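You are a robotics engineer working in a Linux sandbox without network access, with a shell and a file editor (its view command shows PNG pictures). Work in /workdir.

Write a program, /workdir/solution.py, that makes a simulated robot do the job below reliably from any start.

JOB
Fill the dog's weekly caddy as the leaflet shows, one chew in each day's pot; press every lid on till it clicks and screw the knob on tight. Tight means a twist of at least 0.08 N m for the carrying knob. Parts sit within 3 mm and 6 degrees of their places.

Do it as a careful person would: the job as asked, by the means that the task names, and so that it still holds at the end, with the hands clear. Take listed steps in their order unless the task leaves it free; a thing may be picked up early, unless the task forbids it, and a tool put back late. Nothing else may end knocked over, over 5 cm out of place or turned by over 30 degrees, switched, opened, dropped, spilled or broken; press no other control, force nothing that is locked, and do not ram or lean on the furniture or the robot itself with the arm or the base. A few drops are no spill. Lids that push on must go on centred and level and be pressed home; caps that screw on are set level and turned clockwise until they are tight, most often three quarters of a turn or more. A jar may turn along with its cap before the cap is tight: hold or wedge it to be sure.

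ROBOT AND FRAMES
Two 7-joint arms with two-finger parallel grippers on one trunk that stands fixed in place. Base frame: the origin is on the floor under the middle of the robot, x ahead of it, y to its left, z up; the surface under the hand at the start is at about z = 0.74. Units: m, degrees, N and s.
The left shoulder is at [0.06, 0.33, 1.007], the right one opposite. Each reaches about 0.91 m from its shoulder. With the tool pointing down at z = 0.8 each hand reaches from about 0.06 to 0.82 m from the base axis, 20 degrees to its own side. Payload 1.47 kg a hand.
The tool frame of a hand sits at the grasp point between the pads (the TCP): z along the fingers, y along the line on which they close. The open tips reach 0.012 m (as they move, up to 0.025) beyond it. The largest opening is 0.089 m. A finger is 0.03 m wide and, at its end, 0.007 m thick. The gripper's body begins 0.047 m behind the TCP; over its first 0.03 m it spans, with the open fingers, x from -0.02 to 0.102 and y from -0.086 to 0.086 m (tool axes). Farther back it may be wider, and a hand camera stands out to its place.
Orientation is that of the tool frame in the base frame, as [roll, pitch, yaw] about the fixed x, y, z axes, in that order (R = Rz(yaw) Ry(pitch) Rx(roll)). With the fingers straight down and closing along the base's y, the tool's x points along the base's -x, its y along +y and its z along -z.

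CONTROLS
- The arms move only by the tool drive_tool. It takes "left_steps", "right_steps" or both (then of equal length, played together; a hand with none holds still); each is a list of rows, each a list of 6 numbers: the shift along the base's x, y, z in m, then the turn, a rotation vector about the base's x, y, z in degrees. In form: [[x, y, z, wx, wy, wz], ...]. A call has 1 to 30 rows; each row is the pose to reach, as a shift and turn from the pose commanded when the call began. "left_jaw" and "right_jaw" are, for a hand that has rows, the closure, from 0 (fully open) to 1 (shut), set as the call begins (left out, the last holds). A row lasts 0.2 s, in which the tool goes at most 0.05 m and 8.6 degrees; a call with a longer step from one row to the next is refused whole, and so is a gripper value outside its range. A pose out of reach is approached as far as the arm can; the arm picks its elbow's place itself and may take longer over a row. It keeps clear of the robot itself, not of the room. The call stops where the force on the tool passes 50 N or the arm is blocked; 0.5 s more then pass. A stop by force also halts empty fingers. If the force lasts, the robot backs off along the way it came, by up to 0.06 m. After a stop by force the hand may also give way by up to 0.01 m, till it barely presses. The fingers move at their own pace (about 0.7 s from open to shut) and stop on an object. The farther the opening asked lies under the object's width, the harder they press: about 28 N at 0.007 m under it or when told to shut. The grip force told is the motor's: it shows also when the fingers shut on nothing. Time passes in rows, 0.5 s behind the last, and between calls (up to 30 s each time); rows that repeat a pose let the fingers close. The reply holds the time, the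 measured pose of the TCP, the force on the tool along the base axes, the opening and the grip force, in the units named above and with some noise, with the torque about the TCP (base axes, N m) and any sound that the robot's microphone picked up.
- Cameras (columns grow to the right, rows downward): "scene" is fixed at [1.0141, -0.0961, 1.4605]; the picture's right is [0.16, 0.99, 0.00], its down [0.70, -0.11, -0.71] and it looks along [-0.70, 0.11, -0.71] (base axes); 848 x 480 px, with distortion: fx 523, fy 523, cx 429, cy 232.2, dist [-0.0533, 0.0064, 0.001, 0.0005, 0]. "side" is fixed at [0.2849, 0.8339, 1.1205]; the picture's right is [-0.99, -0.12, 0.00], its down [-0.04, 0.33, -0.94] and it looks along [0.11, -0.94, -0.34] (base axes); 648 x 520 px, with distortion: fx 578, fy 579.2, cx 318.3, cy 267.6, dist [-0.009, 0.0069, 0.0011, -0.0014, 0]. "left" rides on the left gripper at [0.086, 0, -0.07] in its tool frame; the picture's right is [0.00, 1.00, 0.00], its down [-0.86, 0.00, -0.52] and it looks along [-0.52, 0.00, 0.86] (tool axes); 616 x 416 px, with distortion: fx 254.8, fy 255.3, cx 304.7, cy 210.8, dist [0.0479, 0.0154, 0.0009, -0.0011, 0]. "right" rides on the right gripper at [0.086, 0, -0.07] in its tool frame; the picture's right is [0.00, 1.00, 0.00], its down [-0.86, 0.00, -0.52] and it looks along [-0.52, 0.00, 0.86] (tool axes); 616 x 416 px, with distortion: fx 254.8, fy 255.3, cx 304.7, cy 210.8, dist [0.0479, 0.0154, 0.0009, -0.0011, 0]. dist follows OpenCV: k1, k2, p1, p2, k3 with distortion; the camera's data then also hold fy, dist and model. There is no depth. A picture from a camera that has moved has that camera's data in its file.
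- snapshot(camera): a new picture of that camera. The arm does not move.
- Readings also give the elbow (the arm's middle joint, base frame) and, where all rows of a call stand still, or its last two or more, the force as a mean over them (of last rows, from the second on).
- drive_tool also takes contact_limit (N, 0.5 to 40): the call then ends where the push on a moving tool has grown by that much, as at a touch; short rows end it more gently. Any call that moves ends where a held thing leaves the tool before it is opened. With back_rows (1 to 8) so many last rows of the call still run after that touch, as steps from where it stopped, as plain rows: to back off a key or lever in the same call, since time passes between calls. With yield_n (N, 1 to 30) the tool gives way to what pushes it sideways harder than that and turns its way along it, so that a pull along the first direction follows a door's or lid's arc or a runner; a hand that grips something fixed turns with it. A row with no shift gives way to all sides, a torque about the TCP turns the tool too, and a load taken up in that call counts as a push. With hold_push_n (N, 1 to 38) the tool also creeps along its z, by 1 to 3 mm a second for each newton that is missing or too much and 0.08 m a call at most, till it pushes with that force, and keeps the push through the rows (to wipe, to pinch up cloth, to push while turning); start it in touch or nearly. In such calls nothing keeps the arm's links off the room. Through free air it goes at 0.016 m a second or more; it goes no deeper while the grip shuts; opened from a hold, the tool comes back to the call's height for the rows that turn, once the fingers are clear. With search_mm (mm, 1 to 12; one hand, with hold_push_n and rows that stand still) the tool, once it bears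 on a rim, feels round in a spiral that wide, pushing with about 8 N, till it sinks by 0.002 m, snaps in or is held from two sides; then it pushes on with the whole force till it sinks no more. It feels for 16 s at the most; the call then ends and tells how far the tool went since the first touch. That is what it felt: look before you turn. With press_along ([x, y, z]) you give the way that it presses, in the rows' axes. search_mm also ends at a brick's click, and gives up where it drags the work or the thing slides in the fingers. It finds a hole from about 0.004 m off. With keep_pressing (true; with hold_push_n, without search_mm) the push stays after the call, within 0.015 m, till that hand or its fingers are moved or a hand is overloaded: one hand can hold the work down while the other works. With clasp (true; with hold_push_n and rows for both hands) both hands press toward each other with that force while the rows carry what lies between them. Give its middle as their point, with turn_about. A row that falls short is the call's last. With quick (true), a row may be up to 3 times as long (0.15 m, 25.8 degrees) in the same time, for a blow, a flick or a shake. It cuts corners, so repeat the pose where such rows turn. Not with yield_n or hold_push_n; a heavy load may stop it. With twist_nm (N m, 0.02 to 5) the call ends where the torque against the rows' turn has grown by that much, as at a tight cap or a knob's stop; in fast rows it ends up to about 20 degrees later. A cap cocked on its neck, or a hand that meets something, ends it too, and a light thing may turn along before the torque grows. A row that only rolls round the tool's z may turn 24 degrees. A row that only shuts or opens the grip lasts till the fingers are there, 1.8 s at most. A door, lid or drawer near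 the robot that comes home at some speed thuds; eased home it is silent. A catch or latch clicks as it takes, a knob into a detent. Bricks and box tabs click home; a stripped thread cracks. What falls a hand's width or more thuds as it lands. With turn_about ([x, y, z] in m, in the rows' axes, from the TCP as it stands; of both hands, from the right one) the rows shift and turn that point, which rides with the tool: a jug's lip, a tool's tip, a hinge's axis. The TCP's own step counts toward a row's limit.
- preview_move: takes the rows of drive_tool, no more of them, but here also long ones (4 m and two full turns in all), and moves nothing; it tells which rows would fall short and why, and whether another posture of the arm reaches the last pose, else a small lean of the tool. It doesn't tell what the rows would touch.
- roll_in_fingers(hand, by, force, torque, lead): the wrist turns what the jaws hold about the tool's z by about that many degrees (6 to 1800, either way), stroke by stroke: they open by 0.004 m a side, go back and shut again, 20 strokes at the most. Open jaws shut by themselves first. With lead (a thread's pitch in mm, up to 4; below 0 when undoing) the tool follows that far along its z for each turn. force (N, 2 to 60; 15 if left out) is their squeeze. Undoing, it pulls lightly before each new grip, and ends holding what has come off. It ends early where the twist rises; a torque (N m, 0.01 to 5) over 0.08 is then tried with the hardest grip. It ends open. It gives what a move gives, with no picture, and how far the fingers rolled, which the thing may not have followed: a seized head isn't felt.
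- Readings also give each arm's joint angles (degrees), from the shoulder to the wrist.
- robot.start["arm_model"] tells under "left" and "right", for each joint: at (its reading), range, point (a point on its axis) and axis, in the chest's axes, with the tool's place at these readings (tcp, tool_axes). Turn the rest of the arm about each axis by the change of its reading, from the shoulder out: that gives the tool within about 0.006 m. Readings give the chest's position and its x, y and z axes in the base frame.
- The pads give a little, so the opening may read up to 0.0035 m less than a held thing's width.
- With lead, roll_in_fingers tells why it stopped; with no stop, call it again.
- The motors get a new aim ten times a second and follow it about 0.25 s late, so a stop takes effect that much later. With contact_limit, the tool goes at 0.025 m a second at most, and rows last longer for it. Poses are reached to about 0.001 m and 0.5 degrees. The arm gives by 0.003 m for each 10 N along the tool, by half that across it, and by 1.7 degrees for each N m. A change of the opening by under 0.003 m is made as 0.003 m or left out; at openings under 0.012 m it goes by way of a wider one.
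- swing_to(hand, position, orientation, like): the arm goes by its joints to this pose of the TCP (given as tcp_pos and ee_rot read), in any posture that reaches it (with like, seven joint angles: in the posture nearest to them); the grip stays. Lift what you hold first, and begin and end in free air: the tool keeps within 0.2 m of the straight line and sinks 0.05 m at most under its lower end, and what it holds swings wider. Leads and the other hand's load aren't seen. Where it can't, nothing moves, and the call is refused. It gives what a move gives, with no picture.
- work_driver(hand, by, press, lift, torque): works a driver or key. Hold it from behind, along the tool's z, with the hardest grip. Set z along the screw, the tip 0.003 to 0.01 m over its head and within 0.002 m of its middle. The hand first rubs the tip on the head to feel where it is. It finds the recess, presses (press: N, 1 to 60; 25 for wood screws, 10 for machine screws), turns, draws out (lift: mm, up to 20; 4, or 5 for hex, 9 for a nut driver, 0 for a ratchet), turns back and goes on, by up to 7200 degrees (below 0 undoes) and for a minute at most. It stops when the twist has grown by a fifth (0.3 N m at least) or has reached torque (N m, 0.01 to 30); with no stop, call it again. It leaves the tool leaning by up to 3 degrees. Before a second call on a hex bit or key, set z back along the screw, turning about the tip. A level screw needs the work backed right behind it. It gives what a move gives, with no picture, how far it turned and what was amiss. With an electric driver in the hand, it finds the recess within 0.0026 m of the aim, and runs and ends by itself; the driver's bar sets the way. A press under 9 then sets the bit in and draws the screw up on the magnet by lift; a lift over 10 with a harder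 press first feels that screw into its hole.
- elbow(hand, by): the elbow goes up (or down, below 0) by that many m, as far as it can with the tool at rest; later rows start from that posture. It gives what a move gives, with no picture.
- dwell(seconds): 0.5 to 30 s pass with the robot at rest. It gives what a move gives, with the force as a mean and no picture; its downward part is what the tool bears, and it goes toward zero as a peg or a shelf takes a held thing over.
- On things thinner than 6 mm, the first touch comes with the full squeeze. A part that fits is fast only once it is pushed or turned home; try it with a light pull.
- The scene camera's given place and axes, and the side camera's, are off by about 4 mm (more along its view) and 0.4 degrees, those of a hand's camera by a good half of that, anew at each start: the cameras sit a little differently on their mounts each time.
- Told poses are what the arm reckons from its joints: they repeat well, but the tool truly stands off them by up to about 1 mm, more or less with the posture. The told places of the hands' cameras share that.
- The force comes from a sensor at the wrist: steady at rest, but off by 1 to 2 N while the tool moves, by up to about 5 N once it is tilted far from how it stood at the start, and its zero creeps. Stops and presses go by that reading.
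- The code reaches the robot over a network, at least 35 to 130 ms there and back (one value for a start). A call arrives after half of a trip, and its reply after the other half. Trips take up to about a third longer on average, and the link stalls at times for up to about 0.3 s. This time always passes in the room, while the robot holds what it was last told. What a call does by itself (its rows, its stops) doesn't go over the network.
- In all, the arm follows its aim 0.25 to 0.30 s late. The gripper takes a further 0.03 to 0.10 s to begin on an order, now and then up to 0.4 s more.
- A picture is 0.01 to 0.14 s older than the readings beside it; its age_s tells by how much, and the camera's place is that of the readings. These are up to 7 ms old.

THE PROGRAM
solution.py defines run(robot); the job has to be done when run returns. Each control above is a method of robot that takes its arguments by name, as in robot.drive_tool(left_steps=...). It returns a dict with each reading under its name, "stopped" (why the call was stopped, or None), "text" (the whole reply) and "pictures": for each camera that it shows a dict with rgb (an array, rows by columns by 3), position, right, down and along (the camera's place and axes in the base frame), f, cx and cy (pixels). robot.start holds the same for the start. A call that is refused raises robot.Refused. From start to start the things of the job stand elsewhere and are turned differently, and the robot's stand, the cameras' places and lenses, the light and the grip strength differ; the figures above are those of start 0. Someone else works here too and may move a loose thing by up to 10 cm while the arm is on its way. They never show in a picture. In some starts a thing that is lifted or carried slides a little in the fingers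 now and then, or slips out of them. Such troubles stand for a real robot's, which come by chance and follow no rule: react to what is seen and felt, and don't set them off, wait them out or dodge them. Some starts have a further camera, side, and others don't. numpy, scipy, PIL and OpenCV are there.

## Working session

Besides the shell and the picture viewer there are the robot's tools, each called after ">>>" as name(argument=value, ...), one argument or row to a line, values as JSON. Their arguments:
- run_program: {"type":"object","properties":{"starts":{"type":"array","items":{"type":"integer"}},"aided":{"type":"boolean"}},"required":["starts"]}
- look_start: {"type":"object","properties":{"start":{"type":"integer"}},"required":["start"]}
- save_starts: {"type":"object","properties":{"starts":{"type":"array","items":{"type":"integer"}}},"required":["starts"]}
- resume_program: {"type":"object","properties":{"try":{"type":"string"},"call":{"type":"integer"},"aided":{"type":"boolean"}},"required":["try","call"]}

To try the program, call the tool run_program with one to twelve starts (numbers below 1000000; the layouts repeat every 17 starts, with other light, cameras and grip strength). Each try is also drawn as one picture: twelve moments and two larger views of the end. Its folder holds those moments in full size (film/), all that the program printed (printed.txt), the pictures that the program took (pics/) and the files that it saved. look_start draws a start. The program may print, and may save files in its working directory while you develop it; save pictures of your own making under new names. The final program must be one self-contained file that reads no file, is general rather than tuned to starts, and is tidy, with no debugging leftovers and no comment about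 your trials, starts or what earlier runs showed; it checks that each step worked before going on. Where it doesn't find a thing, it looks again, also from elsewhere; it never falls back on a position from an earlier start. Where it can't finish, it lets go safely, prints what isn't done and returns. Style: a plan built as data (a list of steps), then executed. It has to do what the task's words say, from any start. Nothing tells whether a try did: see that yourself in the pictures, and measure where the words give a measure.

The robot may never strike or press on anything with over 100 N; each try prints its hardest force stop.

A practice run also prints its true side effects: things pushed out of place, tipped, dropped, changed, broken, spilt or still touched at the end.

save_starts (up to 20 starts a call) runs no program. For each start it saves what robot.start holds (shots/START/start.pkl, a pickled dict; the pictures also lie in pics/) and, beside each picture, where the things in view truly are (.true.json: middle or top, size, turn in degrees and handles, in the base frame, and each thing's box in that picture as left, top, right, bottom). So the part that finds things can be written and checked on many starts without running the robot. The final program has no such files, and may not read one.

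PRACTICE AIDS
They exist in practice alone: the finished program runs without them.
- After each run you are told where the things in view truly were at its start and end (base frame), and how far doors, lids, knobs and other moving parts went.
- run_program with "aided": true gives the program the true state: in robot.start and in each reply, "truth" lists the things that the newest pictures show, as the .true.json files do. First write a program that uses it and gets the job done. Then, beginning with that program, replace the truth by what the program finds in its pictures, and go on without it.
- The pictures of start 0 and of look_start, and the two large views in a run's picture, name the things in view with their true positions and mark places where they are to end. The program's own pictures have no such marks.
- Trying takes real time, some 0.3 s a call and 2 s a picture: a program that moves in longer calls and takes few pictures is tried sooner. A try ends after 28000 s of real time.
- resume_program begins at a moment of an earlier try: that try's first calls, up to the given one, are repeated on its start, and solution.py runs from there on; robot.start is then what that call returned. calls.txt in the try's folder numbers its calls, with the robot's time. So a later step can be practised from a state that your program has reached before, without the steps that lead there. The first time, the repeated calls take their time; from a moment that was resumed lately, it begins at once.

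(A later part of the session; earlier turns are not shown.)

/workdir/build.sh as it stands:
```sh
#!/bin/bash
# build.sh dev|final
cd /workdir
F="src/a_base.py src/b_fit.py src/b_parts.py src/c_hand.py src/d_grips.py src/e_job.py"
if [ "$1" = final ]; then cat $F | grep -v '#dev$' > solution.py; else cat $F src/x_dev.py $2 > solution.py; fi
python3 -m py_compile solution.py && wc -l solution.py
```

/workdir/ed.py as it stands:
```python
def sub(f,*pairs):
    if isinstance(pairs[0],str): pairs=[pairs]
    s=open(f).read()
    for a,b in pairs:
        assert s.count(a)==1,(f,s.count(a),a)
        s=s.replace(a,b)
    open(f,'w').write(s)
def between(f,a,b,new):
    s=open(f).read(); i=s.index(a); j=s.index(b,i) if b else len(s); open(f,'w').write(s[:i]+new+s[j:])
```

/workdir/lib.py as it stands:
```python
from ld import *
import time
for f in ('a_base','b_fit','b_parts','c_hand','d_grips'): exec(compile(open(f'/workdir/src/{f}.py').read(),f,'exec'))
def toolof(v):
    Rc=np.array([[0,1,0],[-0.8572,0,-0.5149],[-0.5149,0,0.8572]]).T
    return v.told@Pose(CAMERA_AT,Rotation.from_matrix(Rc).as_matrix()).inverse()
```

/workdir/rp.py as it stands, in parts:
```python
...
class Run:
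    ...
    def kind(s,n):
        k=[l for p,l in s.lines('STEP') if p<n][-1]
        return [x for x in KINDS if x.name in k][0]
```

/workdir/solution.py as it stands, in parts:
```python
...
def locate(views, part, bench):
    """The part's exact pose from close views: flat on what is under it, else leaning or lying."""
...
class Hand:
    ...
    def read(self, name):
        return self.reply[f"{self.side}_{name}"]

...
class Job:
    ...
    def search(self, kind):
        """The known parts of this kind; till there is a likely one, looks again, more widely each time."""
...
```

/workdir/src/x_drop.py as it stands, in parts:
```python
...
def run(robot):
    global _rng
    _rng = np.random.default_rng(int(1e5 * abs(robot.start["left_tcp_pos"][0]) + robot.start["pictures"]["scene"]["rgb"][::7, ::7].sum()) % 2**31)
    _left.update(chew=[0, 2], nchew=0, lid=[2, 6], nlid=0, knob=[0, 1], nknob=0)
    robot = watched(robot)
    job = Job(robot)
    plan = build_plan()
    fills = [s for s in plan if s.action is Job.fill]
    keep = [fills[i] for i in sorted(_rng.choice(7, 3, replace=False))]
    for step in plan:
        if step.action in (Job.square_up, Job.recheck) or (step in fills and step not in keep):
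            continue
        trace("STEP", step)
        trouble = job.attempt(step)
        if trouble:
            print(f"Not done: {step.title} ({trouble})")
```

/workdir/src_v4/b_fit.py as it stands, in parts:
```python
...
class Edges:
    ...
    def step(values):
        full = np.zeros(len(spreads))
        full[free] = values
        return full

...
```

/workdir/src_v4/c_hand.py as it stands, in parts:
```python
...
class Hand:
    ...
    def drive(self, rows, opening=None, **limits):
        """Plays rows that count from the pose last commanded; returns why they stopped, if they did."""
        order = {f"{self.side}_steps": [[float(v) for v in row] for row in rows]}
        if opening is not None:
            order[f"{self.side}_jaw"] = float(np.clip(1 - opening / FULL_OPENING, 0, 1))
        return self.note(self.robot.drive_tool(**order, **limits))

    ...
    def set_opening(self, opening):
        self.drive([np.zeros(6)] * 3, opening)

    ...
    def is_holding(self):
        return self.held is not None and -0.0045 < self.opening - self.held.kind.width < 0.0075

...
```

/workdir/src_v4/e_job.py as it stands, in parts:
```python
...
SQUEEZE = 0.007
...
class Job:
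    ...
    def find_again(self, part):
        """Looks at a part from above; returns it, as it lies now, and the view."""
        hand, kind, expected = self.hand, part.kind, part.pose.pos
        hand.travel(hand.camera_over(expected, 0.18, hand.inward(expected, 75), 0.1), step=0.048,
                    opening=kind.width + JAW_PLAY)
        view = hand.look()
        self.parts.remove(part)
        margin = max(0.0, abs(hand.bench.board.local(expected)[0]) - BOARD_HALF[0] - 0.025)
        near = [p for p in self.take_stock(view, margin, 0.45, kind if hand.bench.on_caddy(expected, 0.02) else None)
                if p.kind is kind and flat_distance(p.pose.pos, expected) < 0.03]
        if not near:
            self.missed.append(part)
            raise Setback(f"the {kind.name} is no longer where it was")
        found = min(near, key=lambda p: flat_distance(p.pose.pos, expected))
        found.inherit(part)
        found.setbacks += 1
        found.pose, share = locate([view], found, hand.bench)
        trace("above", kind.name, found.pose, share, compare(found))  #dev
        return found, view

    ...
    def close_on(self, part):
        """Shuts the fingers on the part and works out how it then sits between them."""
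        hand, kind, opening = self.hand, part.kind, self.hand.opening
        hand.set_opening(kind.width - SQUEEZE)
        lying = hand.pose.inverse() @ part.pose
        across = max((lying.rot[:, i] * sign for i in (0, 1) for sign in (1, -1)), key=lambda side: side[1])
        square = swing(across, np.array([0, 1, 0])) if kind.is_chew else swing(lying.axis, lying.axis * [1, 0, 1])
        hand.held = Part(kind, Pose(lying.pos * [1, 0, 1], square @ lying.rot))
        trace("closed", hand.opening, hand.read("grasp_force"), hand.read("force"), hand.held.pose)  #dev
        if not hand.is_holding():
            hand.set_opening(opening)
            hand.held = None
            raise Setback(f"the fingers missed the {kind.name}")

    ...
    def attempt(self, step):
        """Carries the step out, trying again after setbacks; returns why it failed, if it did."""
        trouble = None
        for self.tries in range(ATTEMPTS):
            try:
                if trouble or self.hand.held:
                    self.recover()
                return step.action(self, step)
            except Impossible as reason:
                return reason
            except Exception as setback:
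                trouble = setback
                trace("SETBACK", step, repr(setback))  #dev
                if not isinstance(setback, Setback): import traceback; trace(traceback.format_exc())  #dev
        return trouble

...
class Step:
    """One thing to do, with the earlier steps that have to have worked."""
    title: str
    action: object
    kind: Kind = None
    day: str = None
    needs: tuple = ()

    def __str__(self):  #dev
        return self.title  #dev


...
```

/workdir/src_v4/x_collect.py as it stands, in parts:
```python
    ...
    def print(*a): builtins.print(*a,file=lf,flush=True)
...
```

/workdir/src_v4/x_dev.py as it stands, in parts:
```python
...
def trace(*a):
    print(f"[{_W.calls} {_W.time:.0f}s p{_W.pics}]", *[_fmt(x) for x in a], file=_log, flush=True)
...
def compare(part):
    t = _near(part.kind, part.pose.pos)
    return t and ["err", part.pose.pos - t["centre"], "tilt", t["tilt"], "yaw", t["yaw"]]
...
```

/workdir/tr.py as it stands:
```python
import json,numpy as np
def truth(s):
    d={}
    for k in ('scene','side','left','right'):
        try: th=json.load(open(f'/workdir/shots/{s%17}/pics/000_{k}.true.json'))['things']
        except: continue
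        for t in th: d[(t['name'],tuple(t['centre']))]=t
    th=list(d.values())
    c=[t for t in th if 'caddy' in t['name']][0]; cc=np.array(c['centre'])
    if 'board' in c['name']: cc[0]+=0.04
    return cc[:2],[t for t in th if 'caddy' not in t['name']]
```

```bash
cd /workdir && python3 - <<'E'
from ed import *
sub('src/c_hand.py','        self.drive([np.zeros(6)] * 3, opening)','        return self.drive([np.zeros(6)] * 3, opening)')
sub('src/e_job.py',('''        hand.set_opening(kind.width - SQUEEZE)
        lying''','''        stopped = hand.set_opening(kind.width - SQUEEZE)
        lying'''),('''  #dev
        if not hand.is_holding():
            hand.set_opening(opening)''','''  #dev
        if stopped or not hand.is_holding():
            hand.set_opening(opening)'''),
('''    needs: tuple = ()

    def __str__(self):  #dev
        return self.title  #dev
''','''    needs: tuple = ()
'''),('trace("SETBACK", step, repr','trace("SETBACK", step.title, repr'),('trace("STEP", step)','trace("STEP", step.title)'))
sub('src/x_drop.py','trace("STEP", step)','trace("STEP", step.title)')
E
grep -E "above lid" runs/018_start106/log.txt | tail -3 | cut -c1-200; cat t20.py; timeout 400 python3 t20.py 5 200 | tail -30
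```

```text
[264 503s p57] above lid <[714.8, -4.8, 759.6] ax[14.0, -4.2] h1.1> 0.8049 [err [0.8, -1.8, 1.6] tilt 180 yaw 46]
[267 512s p58] above lid <[714.9, -3.6, 756.0] ax[-42.4, -6.5] h-5.9> 0.8455 [err [0.9, -0.6, -2.0] tilt 180 yaw 46]
[273 527s p60] above lid <[714.5, -4.7, 759.9] ax[14.4, -3.5] h0.8> 0.7967 [err [0.5, -1.7, 1.9] tilt 180 yaw 46]
"""crowding monte carlo: move one part anywhere within 10 cm, is there a grip?"""
from lib import *
import sys,pickle
from tr import truth
st0=pickle.load(open('shots/0/start.pkl','rb'))
class R: start=st0
rng=np.random.default_rng(int(sys.argv[1])); n=bad=tight=0; t0=time.time(); worst=0
while time.time()-t0<float(sys.argv[2]):
    s=rng.integers(17); cc,th=truth(s); caddy=Pose(np.r_[cc,TABLE_Z]); bench=Bench(caddy)
    parts=[Part([k for k in KINDS if k.name in t['name']][0],Pose(np.array(t['centre']),turn(UP,t['yaw']))) for t in th]
    p=parts[rng.integers(15)]; others=[q for q in parts if q is not p]
    pos=p.pose.pos+rng.uniform(.03,.1)*level(rng.uniform(0,360)); pos[2]=bench.board.pos[2]+p.kind.height/2
    if not bench.on_board(pos,0.005): continue
    p.pose=Pose(pos,p.pose.rot); ob=obstacles_of(caddy,others,DAYS); ob[:,3]=9
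    gap=clearance(p.pose.apply(p.kind.points),ob)
    if not 0<gap<0.012: continue
    if p.kind is not KNOB and not p.kind.is_chew: others=[q for q in others if not q.kind.is_chew]
    if p.kind is KNOB: others=[]
    gs=[]
    for side in ('left','right'):
        h=Hand(R,side); h.bench=bench; t=time.time(); g=best_grip(h,p,others,free_seats(h,h,p,others),ALL_STYLES); worst=max(worst,time.time()-t)
        if g: gs.append(g); 
        if g and g.cost<9: break
    n+=1
    if not gs: bad+=1; print('none',s,p.kind.name,np.round(bench.board.local(pos),3),round(gap*1000,1),'rcaddy',round(flat_distance(pos,caddy.pos),3))
    elif min(g.cost for g in gs)>9: tight+=1
print(n,bad,tight,worst)
none 0 probiotic chew [0.065 0.102 0.008] 0.9 rcaddy 0.105
502 1 18 1.2862062454223633
```

```bash
cd /workdir && sed 's/if not 0<gap<0.012: continue/if gap<0 or pos[0]<0.62: continue/' t20.py > t25.py && timeout 400 python3 t25.py 7 150 | tail -30
```

```text
none 7 lid [ 0.086 -0.117  0.006] 6.3 rcaddy 0.125
632 1 3 1.4705207347869873
```

```bash
cd /workdir && ./build.sh final && python3 - <<'E'
import ast,re,collections
s=open('solution.py').read(); t=ast.parse(s)
names=collections.Counter(re.findall(r'[A-Za-z_]\w*',s))
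defs=[]
for n in ast.walk(t):
    if isinstance(n,(ast.FunctionDef,ast.ClassDef)): defs.append(n.name)
for n in t.body:
    if isinstance(n,ast.Assign): defs+=[x.id for tg in n.targets for x in ast.walk(tg) if isinstance(x,ast.Name)]
    if isinstance(n,(ast.Import,ast.ImportFrom)): defs+=[(a.asname or a.name) for a in n.names]
print('unused:',[d for d in defs if names[d]<2])
for f in ast.walk(t):
    if isinstance(f,ast.FunctionDef):
        st={x.id for x in ast.walk(f) if isinstance(x,ast.Name) and isinstance(x.ctx,ast.Store)}|{a.arg for a in f.args.args}
        ld={x.id for x in ast.walk(f) if isinstance(x,ast.Name) and isinstance(x.ctx,ast.Load)}
        u=[v for v in st-ld if v not in('_','self')]
        if u: print('unused local',f.name,u)
at=collections.Counter((x.attr,type(x.ctx).__name__) for x in ast.walk(t) if isinstance(x,ast.Attribute))
print('attrs never read',[a for a,c in at if c=='Store' and (a,'Load') not in at])
print('long',[i+1 for i,l in enumerate(s.splitlines()) if len(l)>120])
print('blank3',[s[:m.start()].count('\n') for m in re.finditer(r'\n\n\n\n',s)])
print([l for l in s.splitlines() if re.search(r'trace|open\(|pickle|truth|#dev|trial|start \d|print\(',l)])
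print([l.strip() for l in s.splitlines() if '#' in l])
E
```

```text
1648 solution.py
unused: ['run', '__matmul__']
unused local find_again ['share']
attrs never read []
long []
blank3 []
['                    and np.trace(self.rot.T @ other.rot) > 1 + 2 * np.cos(np.radians(degrees)))', '            print(f"Not done: {step.title} ({trouble})")']
['# The kit, in metres. Heights count from the table top.', '"Fri": (172, 0.45), "Sat": (220, 0.5), "Sun": (272, 0.35)}  # hue, least saturation', '# ---------------------------------------------------------------- geometry', '# ---------------------------------------------------------------- the caddy', '# ---------------------------------------------------------------- fitting outlines to pictures', '# ---------------------------------------------------------------- the loose parts', '# ---------------------------------------------------------------- the arms', '# ---------------------------------------------------------------- choosing how to hold a part', '# ---------------------------------------------------------------- the job', 'SWEEPS = (((0.02, 0.24), 0.27, 0.0, 0.5),  # where across the board, how high, margin round it, least score', '# -------- looking', '# -------- taking and carrying', '# -------- chews', '# -------- lids', '# -------- the knob', '# -------- carrying out the plan']
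```

```bash
cd /workdir && python3 - <<'E'
from ed import *
sub('src/e_job.py',('found.pose, share = locate([view], found, hand.bench)','found.pose = locate([view], found, hand.bench)[0]'),('trace("above", kind.name, found.pose, share, compare(found))','trace("above", kind.name, found.pose, compare(found))'))
E
./build.sh dev && timeout 400 python3 mock.py "[1,6,7,13]" | cut -c1-160 && timeout 100 python3 mock.py "[3]" nosnap | cut -c1-160; ./build.sh final && cp solution.py final_019.py && rm -rf src_v5 && cp -r src src_v5 && md5sum solution.py && grep -c "trace(\"" solution.py
```

```text
1729 solution.py
1 placed 15 t 740 cpu 4 staged 0 L/R 8 7 bend 18 [] []
6 placed 15 t 767 cpu 4 staged 0 L/R 8 7 bend 25 [] []
7 placed 15 t 750 cpu 8 staged 0 L/R 3 12 bend 2 [] []
13 placed 15 t 747 cpu 7 staged 0 L/R 4 11 bend -2 [] []
3 placed 15 t 1074 cpu 6 staged 1 L/R 6 11 bend 25 [] [" press a lid on the Sun pot Setback('the lid does not click on')"]
1648 solution.py
7816593b0b2683cd603a9f6b955a0738  solution.py
0
```

>>> run_program(
  starts=[212,213,214,215,216,217,218,219,220,221,222,223],
)

```text
start 212: the program ran to its end; ended at 757 s after 392 calls; force stops 0; side effects: none; picture: runs/019_start212/film.png
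truly, at the start (base frame, m): joint chew middle [0.429, -0.034, 0.76], turned -171.0 degrees; probiotic chew middle [0.319, 0.158, 0.748], turned 66.0 degrees; salmon chew middle [0.568, 0.084, 0.76], turned -55.0 degrees; joint chew middle [0.359, -0.054, 0.76], turned -21.0 degrees; probiotic chew middle [0.439, 0.016, 0.76], turned -113.0 degrees; joint chew middle [0.319, -0.257, 0.748], turned 87.0 degrees; salmon chew middle [0.382, 0.029, 0.76], turned -92.0 degrees; window lid middle [0.395, -0.316, 0.758], turned -23.0 degrees; window lid middle [0.485, -0.275, 0.758], turned -90.0 degrees; window lid middle [0.653, -0.266, 0.758], turned -24.0 degrees; window lid middle [0.569, -0.426, 0.758], turned -8.0 degrees; window lid middle [0.571, -0.272, 0.758], turned 97.0 degrees; window lid middle [0.652, -0.37, 0.758], turned 56.0 degrees; window lid middle [0.623, 0.021, 0.758], turned 176.0 degrees; carrying knob middle [0.392, -0.102, 0.767], turned -127.0 degrees; chew caddy parts board middle [0.505, -0.12, 0.75], turned -90.0 degrees
truly, at the end (base frame, m): joint chew middle [0.48, -0.118, 0.778], turned 178.0 degrees; probiotic chew middle [0.601, -0.15, 0.778], turned -1.0 degrees; salmon chew middle [0.503, -0.17, 0.778], turned -91.0 degrees; joint chew middle [0.603, -0.095, 0.778], turned -92.0 degrees; probiotic chew middle [0.506, -0.07, 0.778], turned -92.0 degrees; joint chew middle [0.557, -0.183, 0.778], turned 88.0 degrees; salmon chew middle [0.56, -0.059, 0.778], turned -92.0 degrees; window lid middle [0.603, -0.095, 0.791], turned -14.0 degrees; window lid middle [0.601, -0.151, 0.791], turned -87.0 degrees; window lid middle [0.561, -0.059, 0.791], turned 171.0 degrees; window lid middle [0.503, -0.17, 0.791], turned 12.0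 degrees; window lid middle [0.506, -0.069, 0.791], turned 74.0 degrees; window lid middle [0.557, -0.184, 0.791], turned -83.0 degrees; window lid middle [0.48, -0.119, 0.791], turned 159.0 degrees; carrying knob middle [0.544, -0.121, 0.819], turned -144.0 degrees

start 213: the program ran to its end; ended at 771 s after 400 calls; force stops 0; side effects: none; picture: runs/019_start213/film.png
truly, at the start (base frame, m): joint chew middle [0.455, 0.179, 0.76], turned 94.0 degrees; probiotic chew middle [0.35, -0.073, 0.76], turned 101.0 degrees; salmon chew middle [0.494, 0.289, 0.76], turned -168.0 degrees; joint chew middle [0.492, 0.183, 0.76], turned 62.0 degrees; probiotic chew middle [0.577, 0.239, 0.76], turned 144.0 degrees; joint chew middle [0.389, 0.293, 0.76], turned -39.0 degrees; salmon chew middle [0.535, 0.177, 0.76], turned -119.0 degrees; window lid middle [0.585, 0.119, 0.758], turned 122.0 degrees; window lid middle [0.391, -0.203, 0.758], turned -87.0 degrees; window lid middle [0.638, -0.217, 0.758], turned -78.0 degrees; window lid middle [0.337, -0.32, 0.755], turned 68.0 degrees; window lid middle [0.547, -0.234, 0.758], turned 161.0 degrees; window lid middle [0.637, -0.321, 0.758], turned 43.0 degrees; window lid middle [0.482, -0.307, 0.758], turned -166.0 degrees; carrying knob middle [0.597, 0.186, 0.767], turned 161.0 degrees; weekly chew caddy middle [0.545, -0.02, 0.783], turned -90.0 degrees
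truly, at the end (base frame, m): joint chew middle [0.603, 0.009, 0.778], turned 89.0 degrees; probiotic chew middle [0.602, -0.046, 0.778], turned 89.0 degrees; salmon chew middle [0.505, -0.068, 0.778], turned 179.0 degrees; joint chew middle [0.481, -0.017, 0.778], turned -1.0 degrees; probiotic chew middle [0.505, 0.032, 0.778], turned 90.0 degrees; joint chew middle [0.559, -0.08, 0.778], turned -90.0 degrees; salmon chew middle [0.559, 0.045, 0.778], turned -91.0 degrees; window lid middle [0.48, -0.018, 0.791], turned 122.0 degrees; window lid middle [0.602, 0.009, 0.791], turned -76.0 degrees; window lid middle [0.559, 0.044, 0.791], turned -47.0 degrees; window lid middle [0.504, -0.069, 0.791], turned 110.0 degrees; window lid middle [0.504, 0.032, 0.791], turned -176.0 degrees; window lid middle [0.558, -0.081, 0.791], turned -34.0 degrees; window lid middle [0.602, -0.047, 0.791], turned -147.0 degrees; carrying knob middle [0.544, -0.019, 0.819], turned 146.0 degrees

start 214: the program ran to its end; ended at 754 s after 373 calls; force stops 0; side effects: none; picture: runs/019_start214/film.png
truly, at the start (base frame, m): joint chew middle [0.4, -0.032, 0.76], turned 76.0 degrees; probiotic chew middle [0.432, 0.388, 0.76], turned 23.0 degrees; salmon chew middle [0.6, 0.296, 0.76], turned -7.0 degrees; joint chew middle [0.41, 0.199, 0.76], turned 2.0 degrees; probiotic chew middle [0.532, 0.255, 0.76], turned -104.0 degrees; joint chew middle [0.506, 0.415, 0.749], turned -15.0 degrees; salmon chew middle [0.531, 0.3, 0.76], turned 99.0 degrees; window lid middle [0.465, 0.239, 0.758], turned -24.0 degrees; window lid middle [0.514, -0.114, 0.758], turned 84.0 degrees; window lid middle [0.534, -0.186, 0.758], turned 53.0 degrees; window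 lid middle [0.422, -0.209, 0.758], turned -104.0 degrees; window lid middle [0.696, -0.109, 0.758], turned -124.0 degrees; window lid middle [0.679, -0.226, 0.758], turned 155.0 degrees; window lid middle [0.398, 0.05, 0.758], turned 112.0 degrees; carrying knob middle [0.599, -0.086, 0.767], turned 9.0 degrees; chew caddy parts board middle [0.555, 0.08, 0.75], turned -90.0 degrees
truly, at the end (base frame, m): joint chew middle [0.532, 0.082, 0.778], turned 88.0 degrees; probiotic chew middle [0.653, 0.052, 0.778], turned -2.0 degrees; salmon chew middle [0.611, 0.143, 0.778], turned -1.0 degrees; joint chew middle [0.653, 0.108, 0.778], turned -2.0 degrees; probiotic chew middle [0.556, 0.132, 0.778], turned -91.0 degrees; joint chew middle [0.608, 0.017, 0.778], turned -90.0 degrees; salmon chew middle [0.556, 0.031, 0.778], turned 89.0 degrees; window lid middle [0.555, 0.131, 0.791], turned -45.0 degrees; window lid middle [0.61, 0.143, 0.791], turned 116.0 degrees; window lid middle [0.608, 0.018, 0.791], turned 65.0 degrees; window lid middle [0.653, 0.108, 0.791], turned -65.0 degrees; window lid middle [0.652, 0.052, 0.791], turned 148.0 degrees; window lid middle [0.554, 0.031, 0.791], turned 176.0 degrees; window lid middle [0.531, 0.081, 0.791], turned 126.0 degrees; carrying knob middle [0.595, 0.081, 0.819], turned 22.0 degrees

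start 215: the program ran to its end; ended at 921 s after 473 calls; force stops 0; side effects: none; picture: runs/019_start215/film.png
truly, at the start (base frame, m): joint chew middle [0.281, 0.292, 0.749], turned 40.0 degrees; probiotic chew middle [0.298, 0.113, 0.76], turned -109.0 degrees; salmon chew middle [0.454, 0.258, 0.76], turned -101.0 degrees; joint chew middle [0.519, 0.177, 0.76], turned 50.0 degrees; probiotic chew middle [0.382, 0.136, 0.76], turned 76.0 degrees; joint chew middle [0.571, 0.152, 0.76], turned -28.0 degrees; salmon chew middle [0.55, 0.11, 0.76], turned -162.0 degrees; window lid middle [0.34, 0.055, 0.758], turned 16.0 degrees; window lid middle [0.286, -0.207, 0.755], turned -25.0 degrees; window lid middle [0.419, -0.157, 0.758], turned 171.0 degrees; window lid middle [0.591, -0.233, 0.758], turned 57.0 degrees; window lid middle [0.431, -0.331, 0.758], turned -102.0 degrees; window lid middle [0.51, -0.316, 0.758], turned 28.0 degrees; window lid middle [0.469, 0.112, 0.758], turned -15.0 degrees; carrying knob middle [0.587, -0.167, 0.767], turned 72.0 degrees; weekly chew caddy middle [0.495, -0.02, 0.783], turned -90.0 degrees
truly, at the end (base frame, m): joint chew middle [0.509, -0.083, 0.778], turned 0.0 degrees; probiotic chew middle [0.552, -0.049, 0.778], turned -90.0 degrees; salmon chew middle [0.455, -0.07, 0.778], turned -90.0 degrees; joint chew middle [0.553, 0.007, 0.778], turned 90.0 degrees; probiotic chew middle [0.454, 0.03, 0.778], turned 179.0 degrees; joint chew middle [0.431, -0.02, 0.778], turned 0.0 degrees; salmon chew middle [0.509, 0.043, 0.778], turned 179.0 degrees; window lid middle [0.455, 0.03, 0.791], turned 24.0 degrees; window lid middle [0.454, -0.07, 0.791], turned -20.0 degrees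; window lid middle [0.509, 0.042, 0.791], turned 173.0 degrees; window lid middle [0.552, 0.007, 0.791], turned 37.0 degrees; window lid middle [0.508, -0.083, 0.791], turned -74.0 degrees; window lid middle [0.552, -0.049, 0.791], turned 47.0 degrees; window lid middle [0.43, -0.02, 0.791], turned -30.0 degrees; carrying knob middle [0.494, -0.02, 0.819], turned 91.0 degrees

start 216: the program ran to its end; ended at 779 s after 381 calls; force stops 0; side effects: none; picture: runs/019_start216/film.png
truly, at the start (base frame, m): joint chew middle [0.642, 0.148, 0.76], turned 65.0 degrees; probiotic chew middle [0.428, 0.285, 0.76], turned 54.0 degrees; salmon chew middle [0.578, 0.189, 0.76], turned 68.0 degrees; joint chew middle [0.431, -0.112, 0.76], turned 20.0 degrees; probiotic chew middle [0.522, 0.331, 0.76], turned -74.0 degrees; joint chew middle [0.414, 0.164, 0.76], turned 82.0 degrees; salmon chew middle [0.428, 0.124, 0.76], turned -109.0 degrees; window lid middle [0.445, 0.07, 0.758], turned 134.0 degrees; window lid middle [0.494, -0.139, 0.758], turned 150.0 degrees; window lid middle [0.524, -0.3, 0.754], turned -1.0 degrees; window lid middle [0.431, -0.286, 0.758], turned -89.0 degrees; window lid middle [0.698, -0.181, 0.758], turned -15.0 degrees; window lid middle [0.617, -0.256, 0.758], turned -91.0 degrees; window lid middle [0.571, -0.118, 0.758], turned 82.0 degrees; carrying knob middle [0.381, -0.015, 0.755], turned 114.0 degrees; chew caddy parts board middle [0.555, 0.03, 0.75], turned -90.0 degrees
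truly, at the end (base frame, m): joint chew middle [0.654, 0.056, 0.778], turned 89.0 degrees; probiotic chew middle [0.557, 0.08, 0.778], turned -1.0 degrees; salmon chew middle [0.611, 0.091, 0.778], turned 89.0 degrees; joint chew middle [0.532, 0.03, 0.778], turned -1.0 degrees; probiotic chew middle [0.653, 0.0, 0.778], turned -90.0 degrees; joint chew middle [0.609, -0.033, 0.778], turned 89.0 degrees; salmon chew middle [0.555, -0.02, 0.778], turned -91.0 degrees; window lid middle [0.61, 0.092, 0.791], turned 168.0 degrees; window lid middle [0.554, -0.02, 0.791], turned 48.0 degrees; window lid middle [0.608, -0.033, 0.791], turned -77.0 degrees; window lid middle [0.653, 0.056, 0.791], turned -59.0 degrees; window lid middle [0.652, 0.001, 0.791], turned -72.0 degrees; window lid middle [0.556, 0.08, 0.791], turned 90.0 degrees

start 217: the program ran to its end; ended at 810 s after 382 calls; force stops 0; side effects: none; picture: runs/019_start217/film.png
truly, at the start (base frame, m): joint chew middle [0.542, 0.226, 0.748], turned 17.0 degrees; probiotic chew middle [0.428, -0.118, 0.76], turned 55.0 degrees; salmon chew middle [0.643, 0.053, 0.76], turned 170.0 degrees; joint chew middle [0.682, -0.003, 0.76], turned 35.0 degrees; probiotic chew middle [0.47, -0.171, 0.76], turned 53.0 degrees; joint chew middle [0.42, 0.089, 0.76], turned 120.0 degrees; salmon chew middle [0.598, 0.13, 0.76], turned -132.0 degrees; window lid middle [0.399, -0.212, 0.758], turned 34.0 degrees; window lid middle [0.413, -0.355, 0.758], turned -79.0 degrees; window lid middle [0.452, -0.278, 0.758], turned -88.0 degrees; window lid middle [0.494, -0.423, 0.758], turned -32.0 degrees; window lid middle [0.71, -0.305, 0.758], turned -63.0 degrees; window lid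 middle [0.636, -0.263, 0.758], turned -165.0 degrees; window lid middle [0.382, -0.29, 0.753], turned -91.0 degrees; carrying knob middle [0.43, 0.169, 0.767], turned -94.0 degrees; chew caddy parts board middle [0.555, -0.12, 0.75], turned -90.0 degrees
truly, at the end (base frame, m): joint chew middle [0.607, -0.184, 0.778], turned -2.0 degrees; probiotic chew middle [0.65, -0.15, 0.778], turned -2.0 degrees; salmon chew middle [0.611, -0.061, 0.778], turned 177.0 degrees; joint chew middle [0.653, -0.095, 0.778], turned -2.0 degrees; probiotic chew middle [0.557, -0.07, 0.778], turned 88.0 degrees; joint chew middle [0.531, -0.119, 0.778], turned 87.0 degrees; salmon chew middle [0.552, -0.17, 0.778], turned 178.0 degrees; window lid middle [0.611, -0.059, 0.791], turned 33.0 degrees; window lid middle [0.651, -0.151, 0.791], turned -91.0 degrees; window lid middle [0.556, -0.069, 0.791], turned -68.0 degrees; window lid middle [0.606, -0.183, 0.791], turned -7.0 degrees; window lid middle [0.653, -0.095, 0.791], turned -99.0 degrees; window lid middle [0.53, -0.118, 0.791], turned -153.0 degrees; window lid middle [0.552, -0.169, 0.791], turned -132.0 degrees; carrying knob middle [0.594, -0.12, 0.819], turned -111.0 degrees

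start 218: the program ran to its end; ended at 732 s after 365 calls; force stops 0; side effects: none; picture: runs/019_start218/film.png
truly, at the start (base frame, m): joint chew middle [0.373, 0.051, 0.748], turned -52.0 degrees; probiotic chew middle [0.575, 0.257, 0.76], turned -52.0 degrees; salmon chew middle [0.602, 0.31, 0.76], turned -99.0 degrees; joint chew middle [0.66, 0.235, 0.76], turned 74.0 degrees; probiotic chew middle [0.514, 0.367, 0.748], turned -29.0 degrees; joint chew middle [0.409, 0.215, 0.76], turned -150.0 degrees; salmon chew middle [0.441, 0.025, 0.76], turned -111.0 degrees; window lid middle [0.412, -0.224, 0.758], turned 170.0 degrees; window lid middle [0.529, -0.158, 0.758], turned 2.0 degrees; window lid middle [0.678, -0.099, 0.758], turned 97.0 degrees; window lid middle [0.486, -0.241, 0.758], turned 96.0 degrees; window lid middle [0.682, -0.173, 0.758], turned -61.0 degrees; window lid middle [0.592, -0.286, 0.758], turned -170.0 degrees; window lid middle [0.597, -0.188, 0.758], turned -84.0 degrees; carrying knob middle [0.415, -0.083, 0.767], turned -127.0 degrees; chew caddy parts board middle [0.555, 0.03, 0.75], turned -90.0 degrees
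truly, at the end (base frame, m): joint chew middle [0.605, -0.033, 0.778], turned -3.0 degrees; probiotic chew middle [0.557, 0.082, 0.778], turned -94.0 degrees; salmon chew middle [0.552, -0.019, 0.778], turned -93.0 degrees; joint chew middle [0.53, 0.034, 0.778], turned 87.0 degrees; probiotic chew middle [0.65, -0.001, 0.778], turned -143.0 degrees; joint chew middle [0.654, 0.055, 0.778], turned 177.0 degrees; salmon chew middle [0.612, 0.091, 0.778], turned -93.0 degrees; window lid middle [0.605, -0.033, 0.791], turned 180.0 degrees; window lid middle [0.557, 0.082, 0.791], turned 7.0 degrees; window lid middle [0.53, 0.033, 0.791], turned 108.0 degrees; window lid middle [0.65, -0.001, 0.791], turned 112.0 degrees; window lid middle [0.653, 0.055, 0.791], turned -56.0 degrees; window lid middle [0.551, -0.018, 0.791], turned -136.0 degrees; window lid middle [0.611, 0.092, 0.791], turned -70.0 degrees; carrying knob middle [0.594, 0.03, 0.819], turned -130.0 degrees

start 219: the program ran to its end; ended at 777 s after 397 calls; force stops 0; side effects: none; picture: runs/019_start219/film.png
truly, at the start (base frame, m): joint chew middle [0.402, -0.21, 0.76], turned 131.0 degrees; probiotic chew middle [0.552, 0.106, 0.76], turned -105.0 degrees; salmon chew middle [0.346, 0.105, 0.76], turned -2.0 degrees; joint chew middle [0.533, 0.07, 0.76], turned -24.0 degrees; probiotic chew middle [0.492, 0.152, 0.76], turned -120.0 degrees; joint chew middle [0.6, 0.043, 0.76], turned -66.0 degrees; salmon chew middle [0.56, 0.145, 0.76], turned 135.0 degrees; window lid middle [0.644, -0.261, 0.758], turned 55.0 degrees; window lid middle [0.373, -0.132, 0.758], turned 120.0 degrees; window lid middle [0.436, -0.287, 0.758], turned -28.0 degrees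; window lid middle [0.641, -0.404, 0.758], turned -151.0 degrees; window lid middle [0.335, -0.346, 0.754], turned -92.0 degrees; window lid middle [0.51, -0.451, 0.754], turned 110.0 degrees; window lid middle [0.355, -0.435, 0.755], turned 114.0 degrees; carrying knob middle [0.416, -0.352, 0.767], turned 75.0 degrees; weekly chew caddy middle [0.545, -0.12, 0.783], turned -90.0 degrees
truly, at the end (base frame, m): joint chew middle [0.481, -0.121, 0.778], turned 91.0 degrees; probiotic chew middle [0.504, -0.07, 0.778], turned -88.0 degrees; salmon chew middle [0.505, -0.171, 0.778], turned -1.0 degrees; joint chew middle [0.56, -0.182, 0.778], turned -90.0 degrees; probiotic chew middle [0.602, -0.148, 0.778], turned -180.0 degrees; joint chew middle [0.602, -0.093, 0.778], turned -90.0 degrees; salmon chew middle [0.558, -0.058, 0.778], turned 91.0 degrees; window lid middle [0.48, -0.121, 0.791], turned 11.0 degrees; window lid middle [0.504, -0.071, 0.791], turned 114.0 degrees; window lid middle [0.558, -0.058, 0.791], turned -72.0 degrees; window lid middle [0.602, -0.092, 0.791], turned -80.0 degrees; window lid middle [0.559, -0.183, 0.791], turned -81.0 degrees; window lid middle [0.505, -0.171, 0.791], turned 141.0 degrees; window lid middle [0.602, -0.148, 0.791], turned 148.0 degrees; carrying knob middle [0.544, -0.121, 0.819], turned 106.0 degrees

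start 220: the program ran to its end; ended at 844 s after 413 calls; force stops 0; side effects: none; picture: runs/019_start220/film.png
truly, at the start (base frame, m): joint chew middle [0.405, -0.05, 0.76], turned 102.0 degrees; probiotic chew middle [0.577, 0.317, 0.76], turned 160.0 degrees; salmon chew middle [0.415, 0.079, 0.76], turned -82.0 degrees; joint chew middle [0.421, 0.176, 0.76], turned 0.0 degrees; probiotic chew middle [0.424, 0.336, 0.76], turned -1.0 degrees; joint chew middle [0.457, 0.32, 0.76], turned 119.0 degrees; salmon chew middle [0.44, 0.252, 0.76], turned -39.0 degrees; window lid middle [0.473, -0.105, 0.758], turned 123.0 degrees; window lid middle [0.478, -0.256, 0.758], turned -12.0 degrees; window lid middle [0.552, -0.121, 0.758], turned -89.0 degrees; window lid middle [0.391, -0.224, 0.757], turned 156.0 degrees; window lid middle [0.691, -0.176, 0.758], turned 129.0 degrees; window lid middle [0.576, -0.299, 0.754], turned 145.0 degrees; window lid middle [0.542, -0.203, 0.758], turned -179.0 degrees; carrying knob middle [0.568, 0.224, 0.767], turned 94.0 degrees; chew caddy parts board middle [0.555, 0.03, 0.75], turned -90.0 degrees
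truly, at the end (base frame, m): joint chew middle [0.531, 0.032, 0.778], turned 88.0 degrees; probiotic chew middle [0.557, 0.081, 0.778], turned 178.0 degrees; salmon chew middle [0.612, 0.09, 0.778], turned -93.0 degrees; joint chew middle [0.653, 0.054, 0.778], turned -2.0 degrees; probiotic chew middle [0.652, -0.001, 0.778], turned -2.0 degrees; joint chew middle [0.607, -0.035, 0.778], turned 90.0 degrees; salmon chew middle [0.553, -0.02, 0.778], turned -92.0 degrees; window lid middle [0.557, 0.081, 0.791], turned 129.0 degrees; window lid middle [0.651, -0.001, 0.791], turned 2.0 degrees; window lid middle [0.531, 0.031, 0.791], turned -75.0 degrees; window lid middle [0.607, -0.034, 0.791], turned 137.0 degrees; window lid middle [0.611, 0.091, 0.791], turned 159.0 degrees; window lid middle [0.553, -0.019, 0.791], turned -168.0 degrees; window lid middle [0.653, 0.055, 0.791], turned -170.0 degrees; carrying knob middle [0.595, 0.029, 0.819], turned 77.0 degrees

start 221: the program ran to its end; ended at 792 s after 401 calls; force stops 0; side effects: none; picture: runs/019_start221/film.png
truly, at the start (base frame, m): joint chew middle [0.369, -0.041, 0.76], turned -76.0 degrees; probiotic chew middle [0.355, 0.233, 0.76], turned 16.0 degrees; salmon chew middle [0.459, 0.323, 0.76], turned 117.0 degrees; joint chew middle [0.369, 0.194, 0.76], turned -116.0 degrees; probiotic chew middle [0.552, 0.197, 0.76], turned 98.0 degrees; joint chew middle [0.342, 0.332, 0.76], turned 69.0 degrees; salmon chew middle [0.28, -0.008, 0.749], turned 96.0 degrees; window lid middle [0.297, -0.267, 0.758], turned -113.0 degrees; window lid middle [0.48, -0.285, 0.758], turned 24.0 degrees; window lid middle [0.289, 0.048, 0.755], turned -92.0 degrees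; window lid middle [0.366, -0.267, 0.758], turned -177.0 degrees; window lid middle [0.563, -0.188, 0.758], turned 177.0 degrees; window lid middle [0.446, -0.139, 0.758], turned 102.0 degrees; window lid middle [0.288, -0.099, 0.755], turned -133.0 degrees; carrying knob middle [0.522, 0.253, 0.767], turned 82.0 degrees; weekly chew caddy middle [0.495, 0.03, 0.783], turned -90.0 degrees
truly, at the end (base frame, m): joint chew middle [0.431, 0.033, 0.778], turned -92.0 degrees; probiotic chew middle [0.551, 0.002, 0.778], turned -1.0 degrees; salmon chew middle [0.51, 0.094, 0.778], turned 88.0 degrees; joint chew middle [0.552, 0.057, 0.778], turned -92.0 degrees; probiotic chew middle [0.455, 0.082, 0.778], turned 89.0 degrees; joint chew middle [0.507, -0.031, 0.778], turned 88.0 degrees; salmon chew middle [0.454, -0.018, 0.778], turned 88.0 degrees; window lid middle [0.506, -0.031, 0.791], turned -102.0 degrees; window lid middle [0.43, 0.033, 0.791], turned 52.0 degrees; window lid middle [0.51, 0.093, 0.791], turned -78.0 degrees; window lid middle [0.456, 0.082, 0.791], turned -156.0 degrees; window lid middle [0.551, 0.002, 0.791], turned 178.0 degrees; window lid middle [0.552, 0.057, 0.791], turned 111.0 degrees; window lid middle [0.453, -0.018, 0.791], turned 139.0 degrees; carrying knob middle [0.494, 0.031, 0.819], turned 50.0 degrees

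start 222: the program ran to its end; ended at 858 s after 407 calls; force stops 0; side effects: none; picture: runs/019_start222/film.png
truly, at the start (base frame, m): joint chew middle [0.424, 0.219, 0.76], turned -15.0 degrees; probiotic chew middle [0.336, 0.278, 0.748], turned 10.0 degrees; salmon chew middle [0.287, 0.232, 0.76], turned -88.0 degrees; joint chew middle [0.297, -0.191, 0.76], turned 83.0 degrees; probiotic chew middle [0.254, 0.121, 0.76], turned 87.0 degrees; joint chew middle [0.332, 0.133, 0.76], turned -22.0 degrees; salmon chew middle [0.326, 0.086, 0.76], turned -174.0 degrees; window lid middle [0.236, 0.063, 0.755], turned 37.0 degrees; window lid middle [0.43, -0.31, 0.758], turned 90.0 degrees; window lid middle [0.295, -0.268, 0.758], turned 125.0 degrees; window lid middle [0.416, -0.393, 0.757], turned -19.0 degrees; window lid middle [0.492, -0.375, 0.758], turned 2.0 degrees; window lid middle [0.302, -0.366, 0.758], turned 8.0 degrees; window lid middle [0.301, -0.113, 0.758], turned 108.0 degrees; carrying knob middle [0.459, 0.163, 0.767], turned 123.0 degrees; weekly chew caddy middle [0.445, -0.07, 0.783], turned -90.0 degrees
truly, at the end (base frame, m): joint chew middle [0.504, -0.043, 0.778], turned 0.0 degrees; probiotic chew middle [0.502, -0.098, 0.778], turned 39.0 degrees; salmon chew middle [0.405, -0.12, 0.778], turned -91.0 degrees; joint chew middle [0.382, -0.069, 0.778], turned 89.0 degrees; probiotic chew middle [0.406, -0.019, 0.778], turned 89.0 degrees; joint chew middle [0.459, -0.132, 0.778], turned 0.0 degrees; salmon chew middle [0.462, -0.008, 0.778], turned 179.0 degrees; window lid middle [0.404, -0.119, 0.791], turned 39.0 degrees; window lid middle [0.406, -0.019, 0.791], turned 128.0 degrees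; window lid middle [0.502, -0.099, 0.791], turned 128.0 degrees; window lid middle [0.458, -0.133, 0.791], turned -71.0 degrees; window lid middle [0.461, -0.008, 0.791], turned 47.0 degrees; window lid middle [0.504, -0.043, 0.791], turned 47.0 degrees; window lid middle [0.381, -0.069, 0.791], turned 122.0 degrees; carrying knob middle [0.445, -0.07, 0.819], turned 92.0 degrees

start 223: the program ran to its end; ended at 826 s after 421 calls; force stops 0; side effects: none; picture: runs/019_start223/film.png
truly, at the start (base frame, m): joint chew middle [0.363, 0.135, 0.76], turned 66.0 degrees; probiotic chew middle [0.306, 0.049, 0.76], turned -70.0 degrees; salmon chew middle [0.308, -0.006, 0.76], turned 28.0 degrees; joint chew middle [0.324, 0.166, 0.76], turned 158.0 degrees; probiotic chew middle [0.395, 0.238, 0.76], turned 143.0 degrees; joint chew middle [0.486, 0.252, 0.76], turned 21.0 degrees; salmon chew middle [0.442, 0.112, 0.76], turned -35.0 degrees; window lid middle [0.462, -0.336, 0.758], turned -144.0 degrees; window lid middle [0.397, -0.262, 0.758], turned -115.0 degrees; window lid middle [0.607, -0.244, 0.758], turned -76.0 degrees; window lid middle [0.534, -0.328, 0.758], turned 19.0 degrees; window lid middle [0.288, -0.218, 0.755], turned 86.0 degrees; window lid middle [0.333, -0.097, 0.758], turned -83.0 degrees; window lid middle [0.553, 0.192, 0.758], turned 111.0 degrees; carrying knob middle [0.36, 0.401, 0.756], turned 170.0 degrees; weekly chew caddy middle [0.495, -0.02, 0.783], turned -90.0 degrees
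truly, at the end (base frame, m): joint chew middle [0.431, -0.02, 0.778], turned 90.0 degrees; probiotic chew middle [0.455, 0.03, 0.778], turned 0.0 degrees; salmon chew middle [0.456, -0.071, 0.778], turned 90.0 degrees; joint chew middle [0.553, 0.007, 0.778], turned 180.0 degrees; probiotic chew middle [0.553, -0.048, 0.778], turned -180.0 degrees; joint chew middle [0.51, -0.083, 0.778], turned 0.0 degrees; salmon chew middle [0.51, 0.042, 0.778], turned 0.0 degrees; window lid middle [0.509, -0.083, 0.791], turned -115.0 degrees; window lid middle [0.553, 0.008, 0.791], turned -89.0 degrees; window lid middle [0.509, 0.042, 0.791], turned -58.0 degrees; window lid middle [0.553, -0.048, 0.791], turned 39.0 degrees; window lid middle [0.455, -0.07, 0.791], turned 98.0 degrees; window lid middle [0.455, 0.03, 0.791], turned -91.0 degrees; window lid middle [0.431, -0.02, 0.791], turned 80.0 degrees; carrying knob middle [0.495, -0.02, 0.819], turned 138.0 degrees
```

View /workdir/runs/019_start216/film.png

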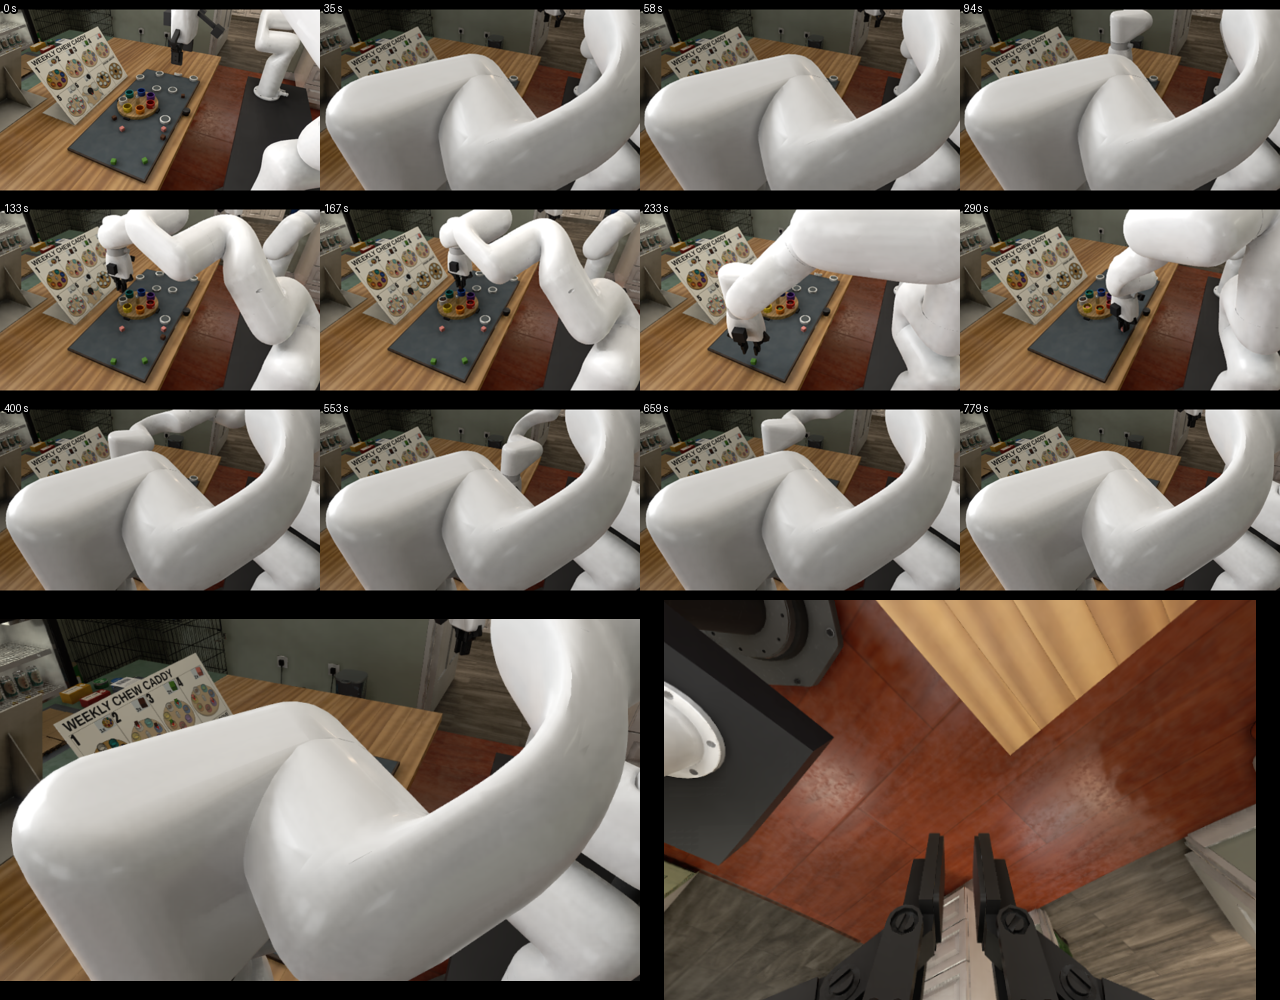

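```bash
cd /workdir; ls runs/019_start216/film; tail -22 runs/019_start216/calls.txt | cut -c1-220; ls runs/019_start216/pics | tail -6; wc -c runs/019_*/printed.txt
```

```text
00_0s.png
01_35s.png
02_58s.png
03_94s.png
04_133s.png
05_167s.png
06_233s.png
07_290s.png
08_400s.png
09_553s.png
10_659s.png
11_779s.png
360 719.6 s roll_in_fingers
361 720.6 s drive_tool
362 748.6 s roll_in_fingers
363 753.5 s drive_tool
364 754.7 s drive_tool
365 756.7 s drive_tool
366 757.9 s drive_tool
367 759.1 s drive_tool
368 760.4 s drive_tool
369 761.6 s drive_tool
370 762.8 s drive_tool
371 764.1 s drive_tool
372 765.3 s drive_tool
373 766.5 s drive_tool
374 767.8 s drive_tool
375 769.0 s drive_tool
376 770.4 s drive_tool
377 771.5 s drive_tool
378 772.5 s drive_tool
379 774.6 s drive_tool
380 775.6 s drive_tool
381 779.4 s drive_tool
383_right.json
383_right.png
385_right.json
385_right.png
392_right.json
392_right.png
0 runs/019_start212/printed.txt
0 runs/019_start213/printed.txt
0 runs/019_start214/printed.txt
0 runs/019_start215/printed.txt
0 runs/019_start216/printed.txt
0 runs/019_start217/printed.txt
0 runs/019_start218/printed.txt
0 runs/019_start219/printed.txt
0 runs/019_start220/printed.txt
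0 runs/019_start221/printed.txt
0 runs/019_start222/printed.txt
0 runs/019_start223/printed.txt
0 total
```

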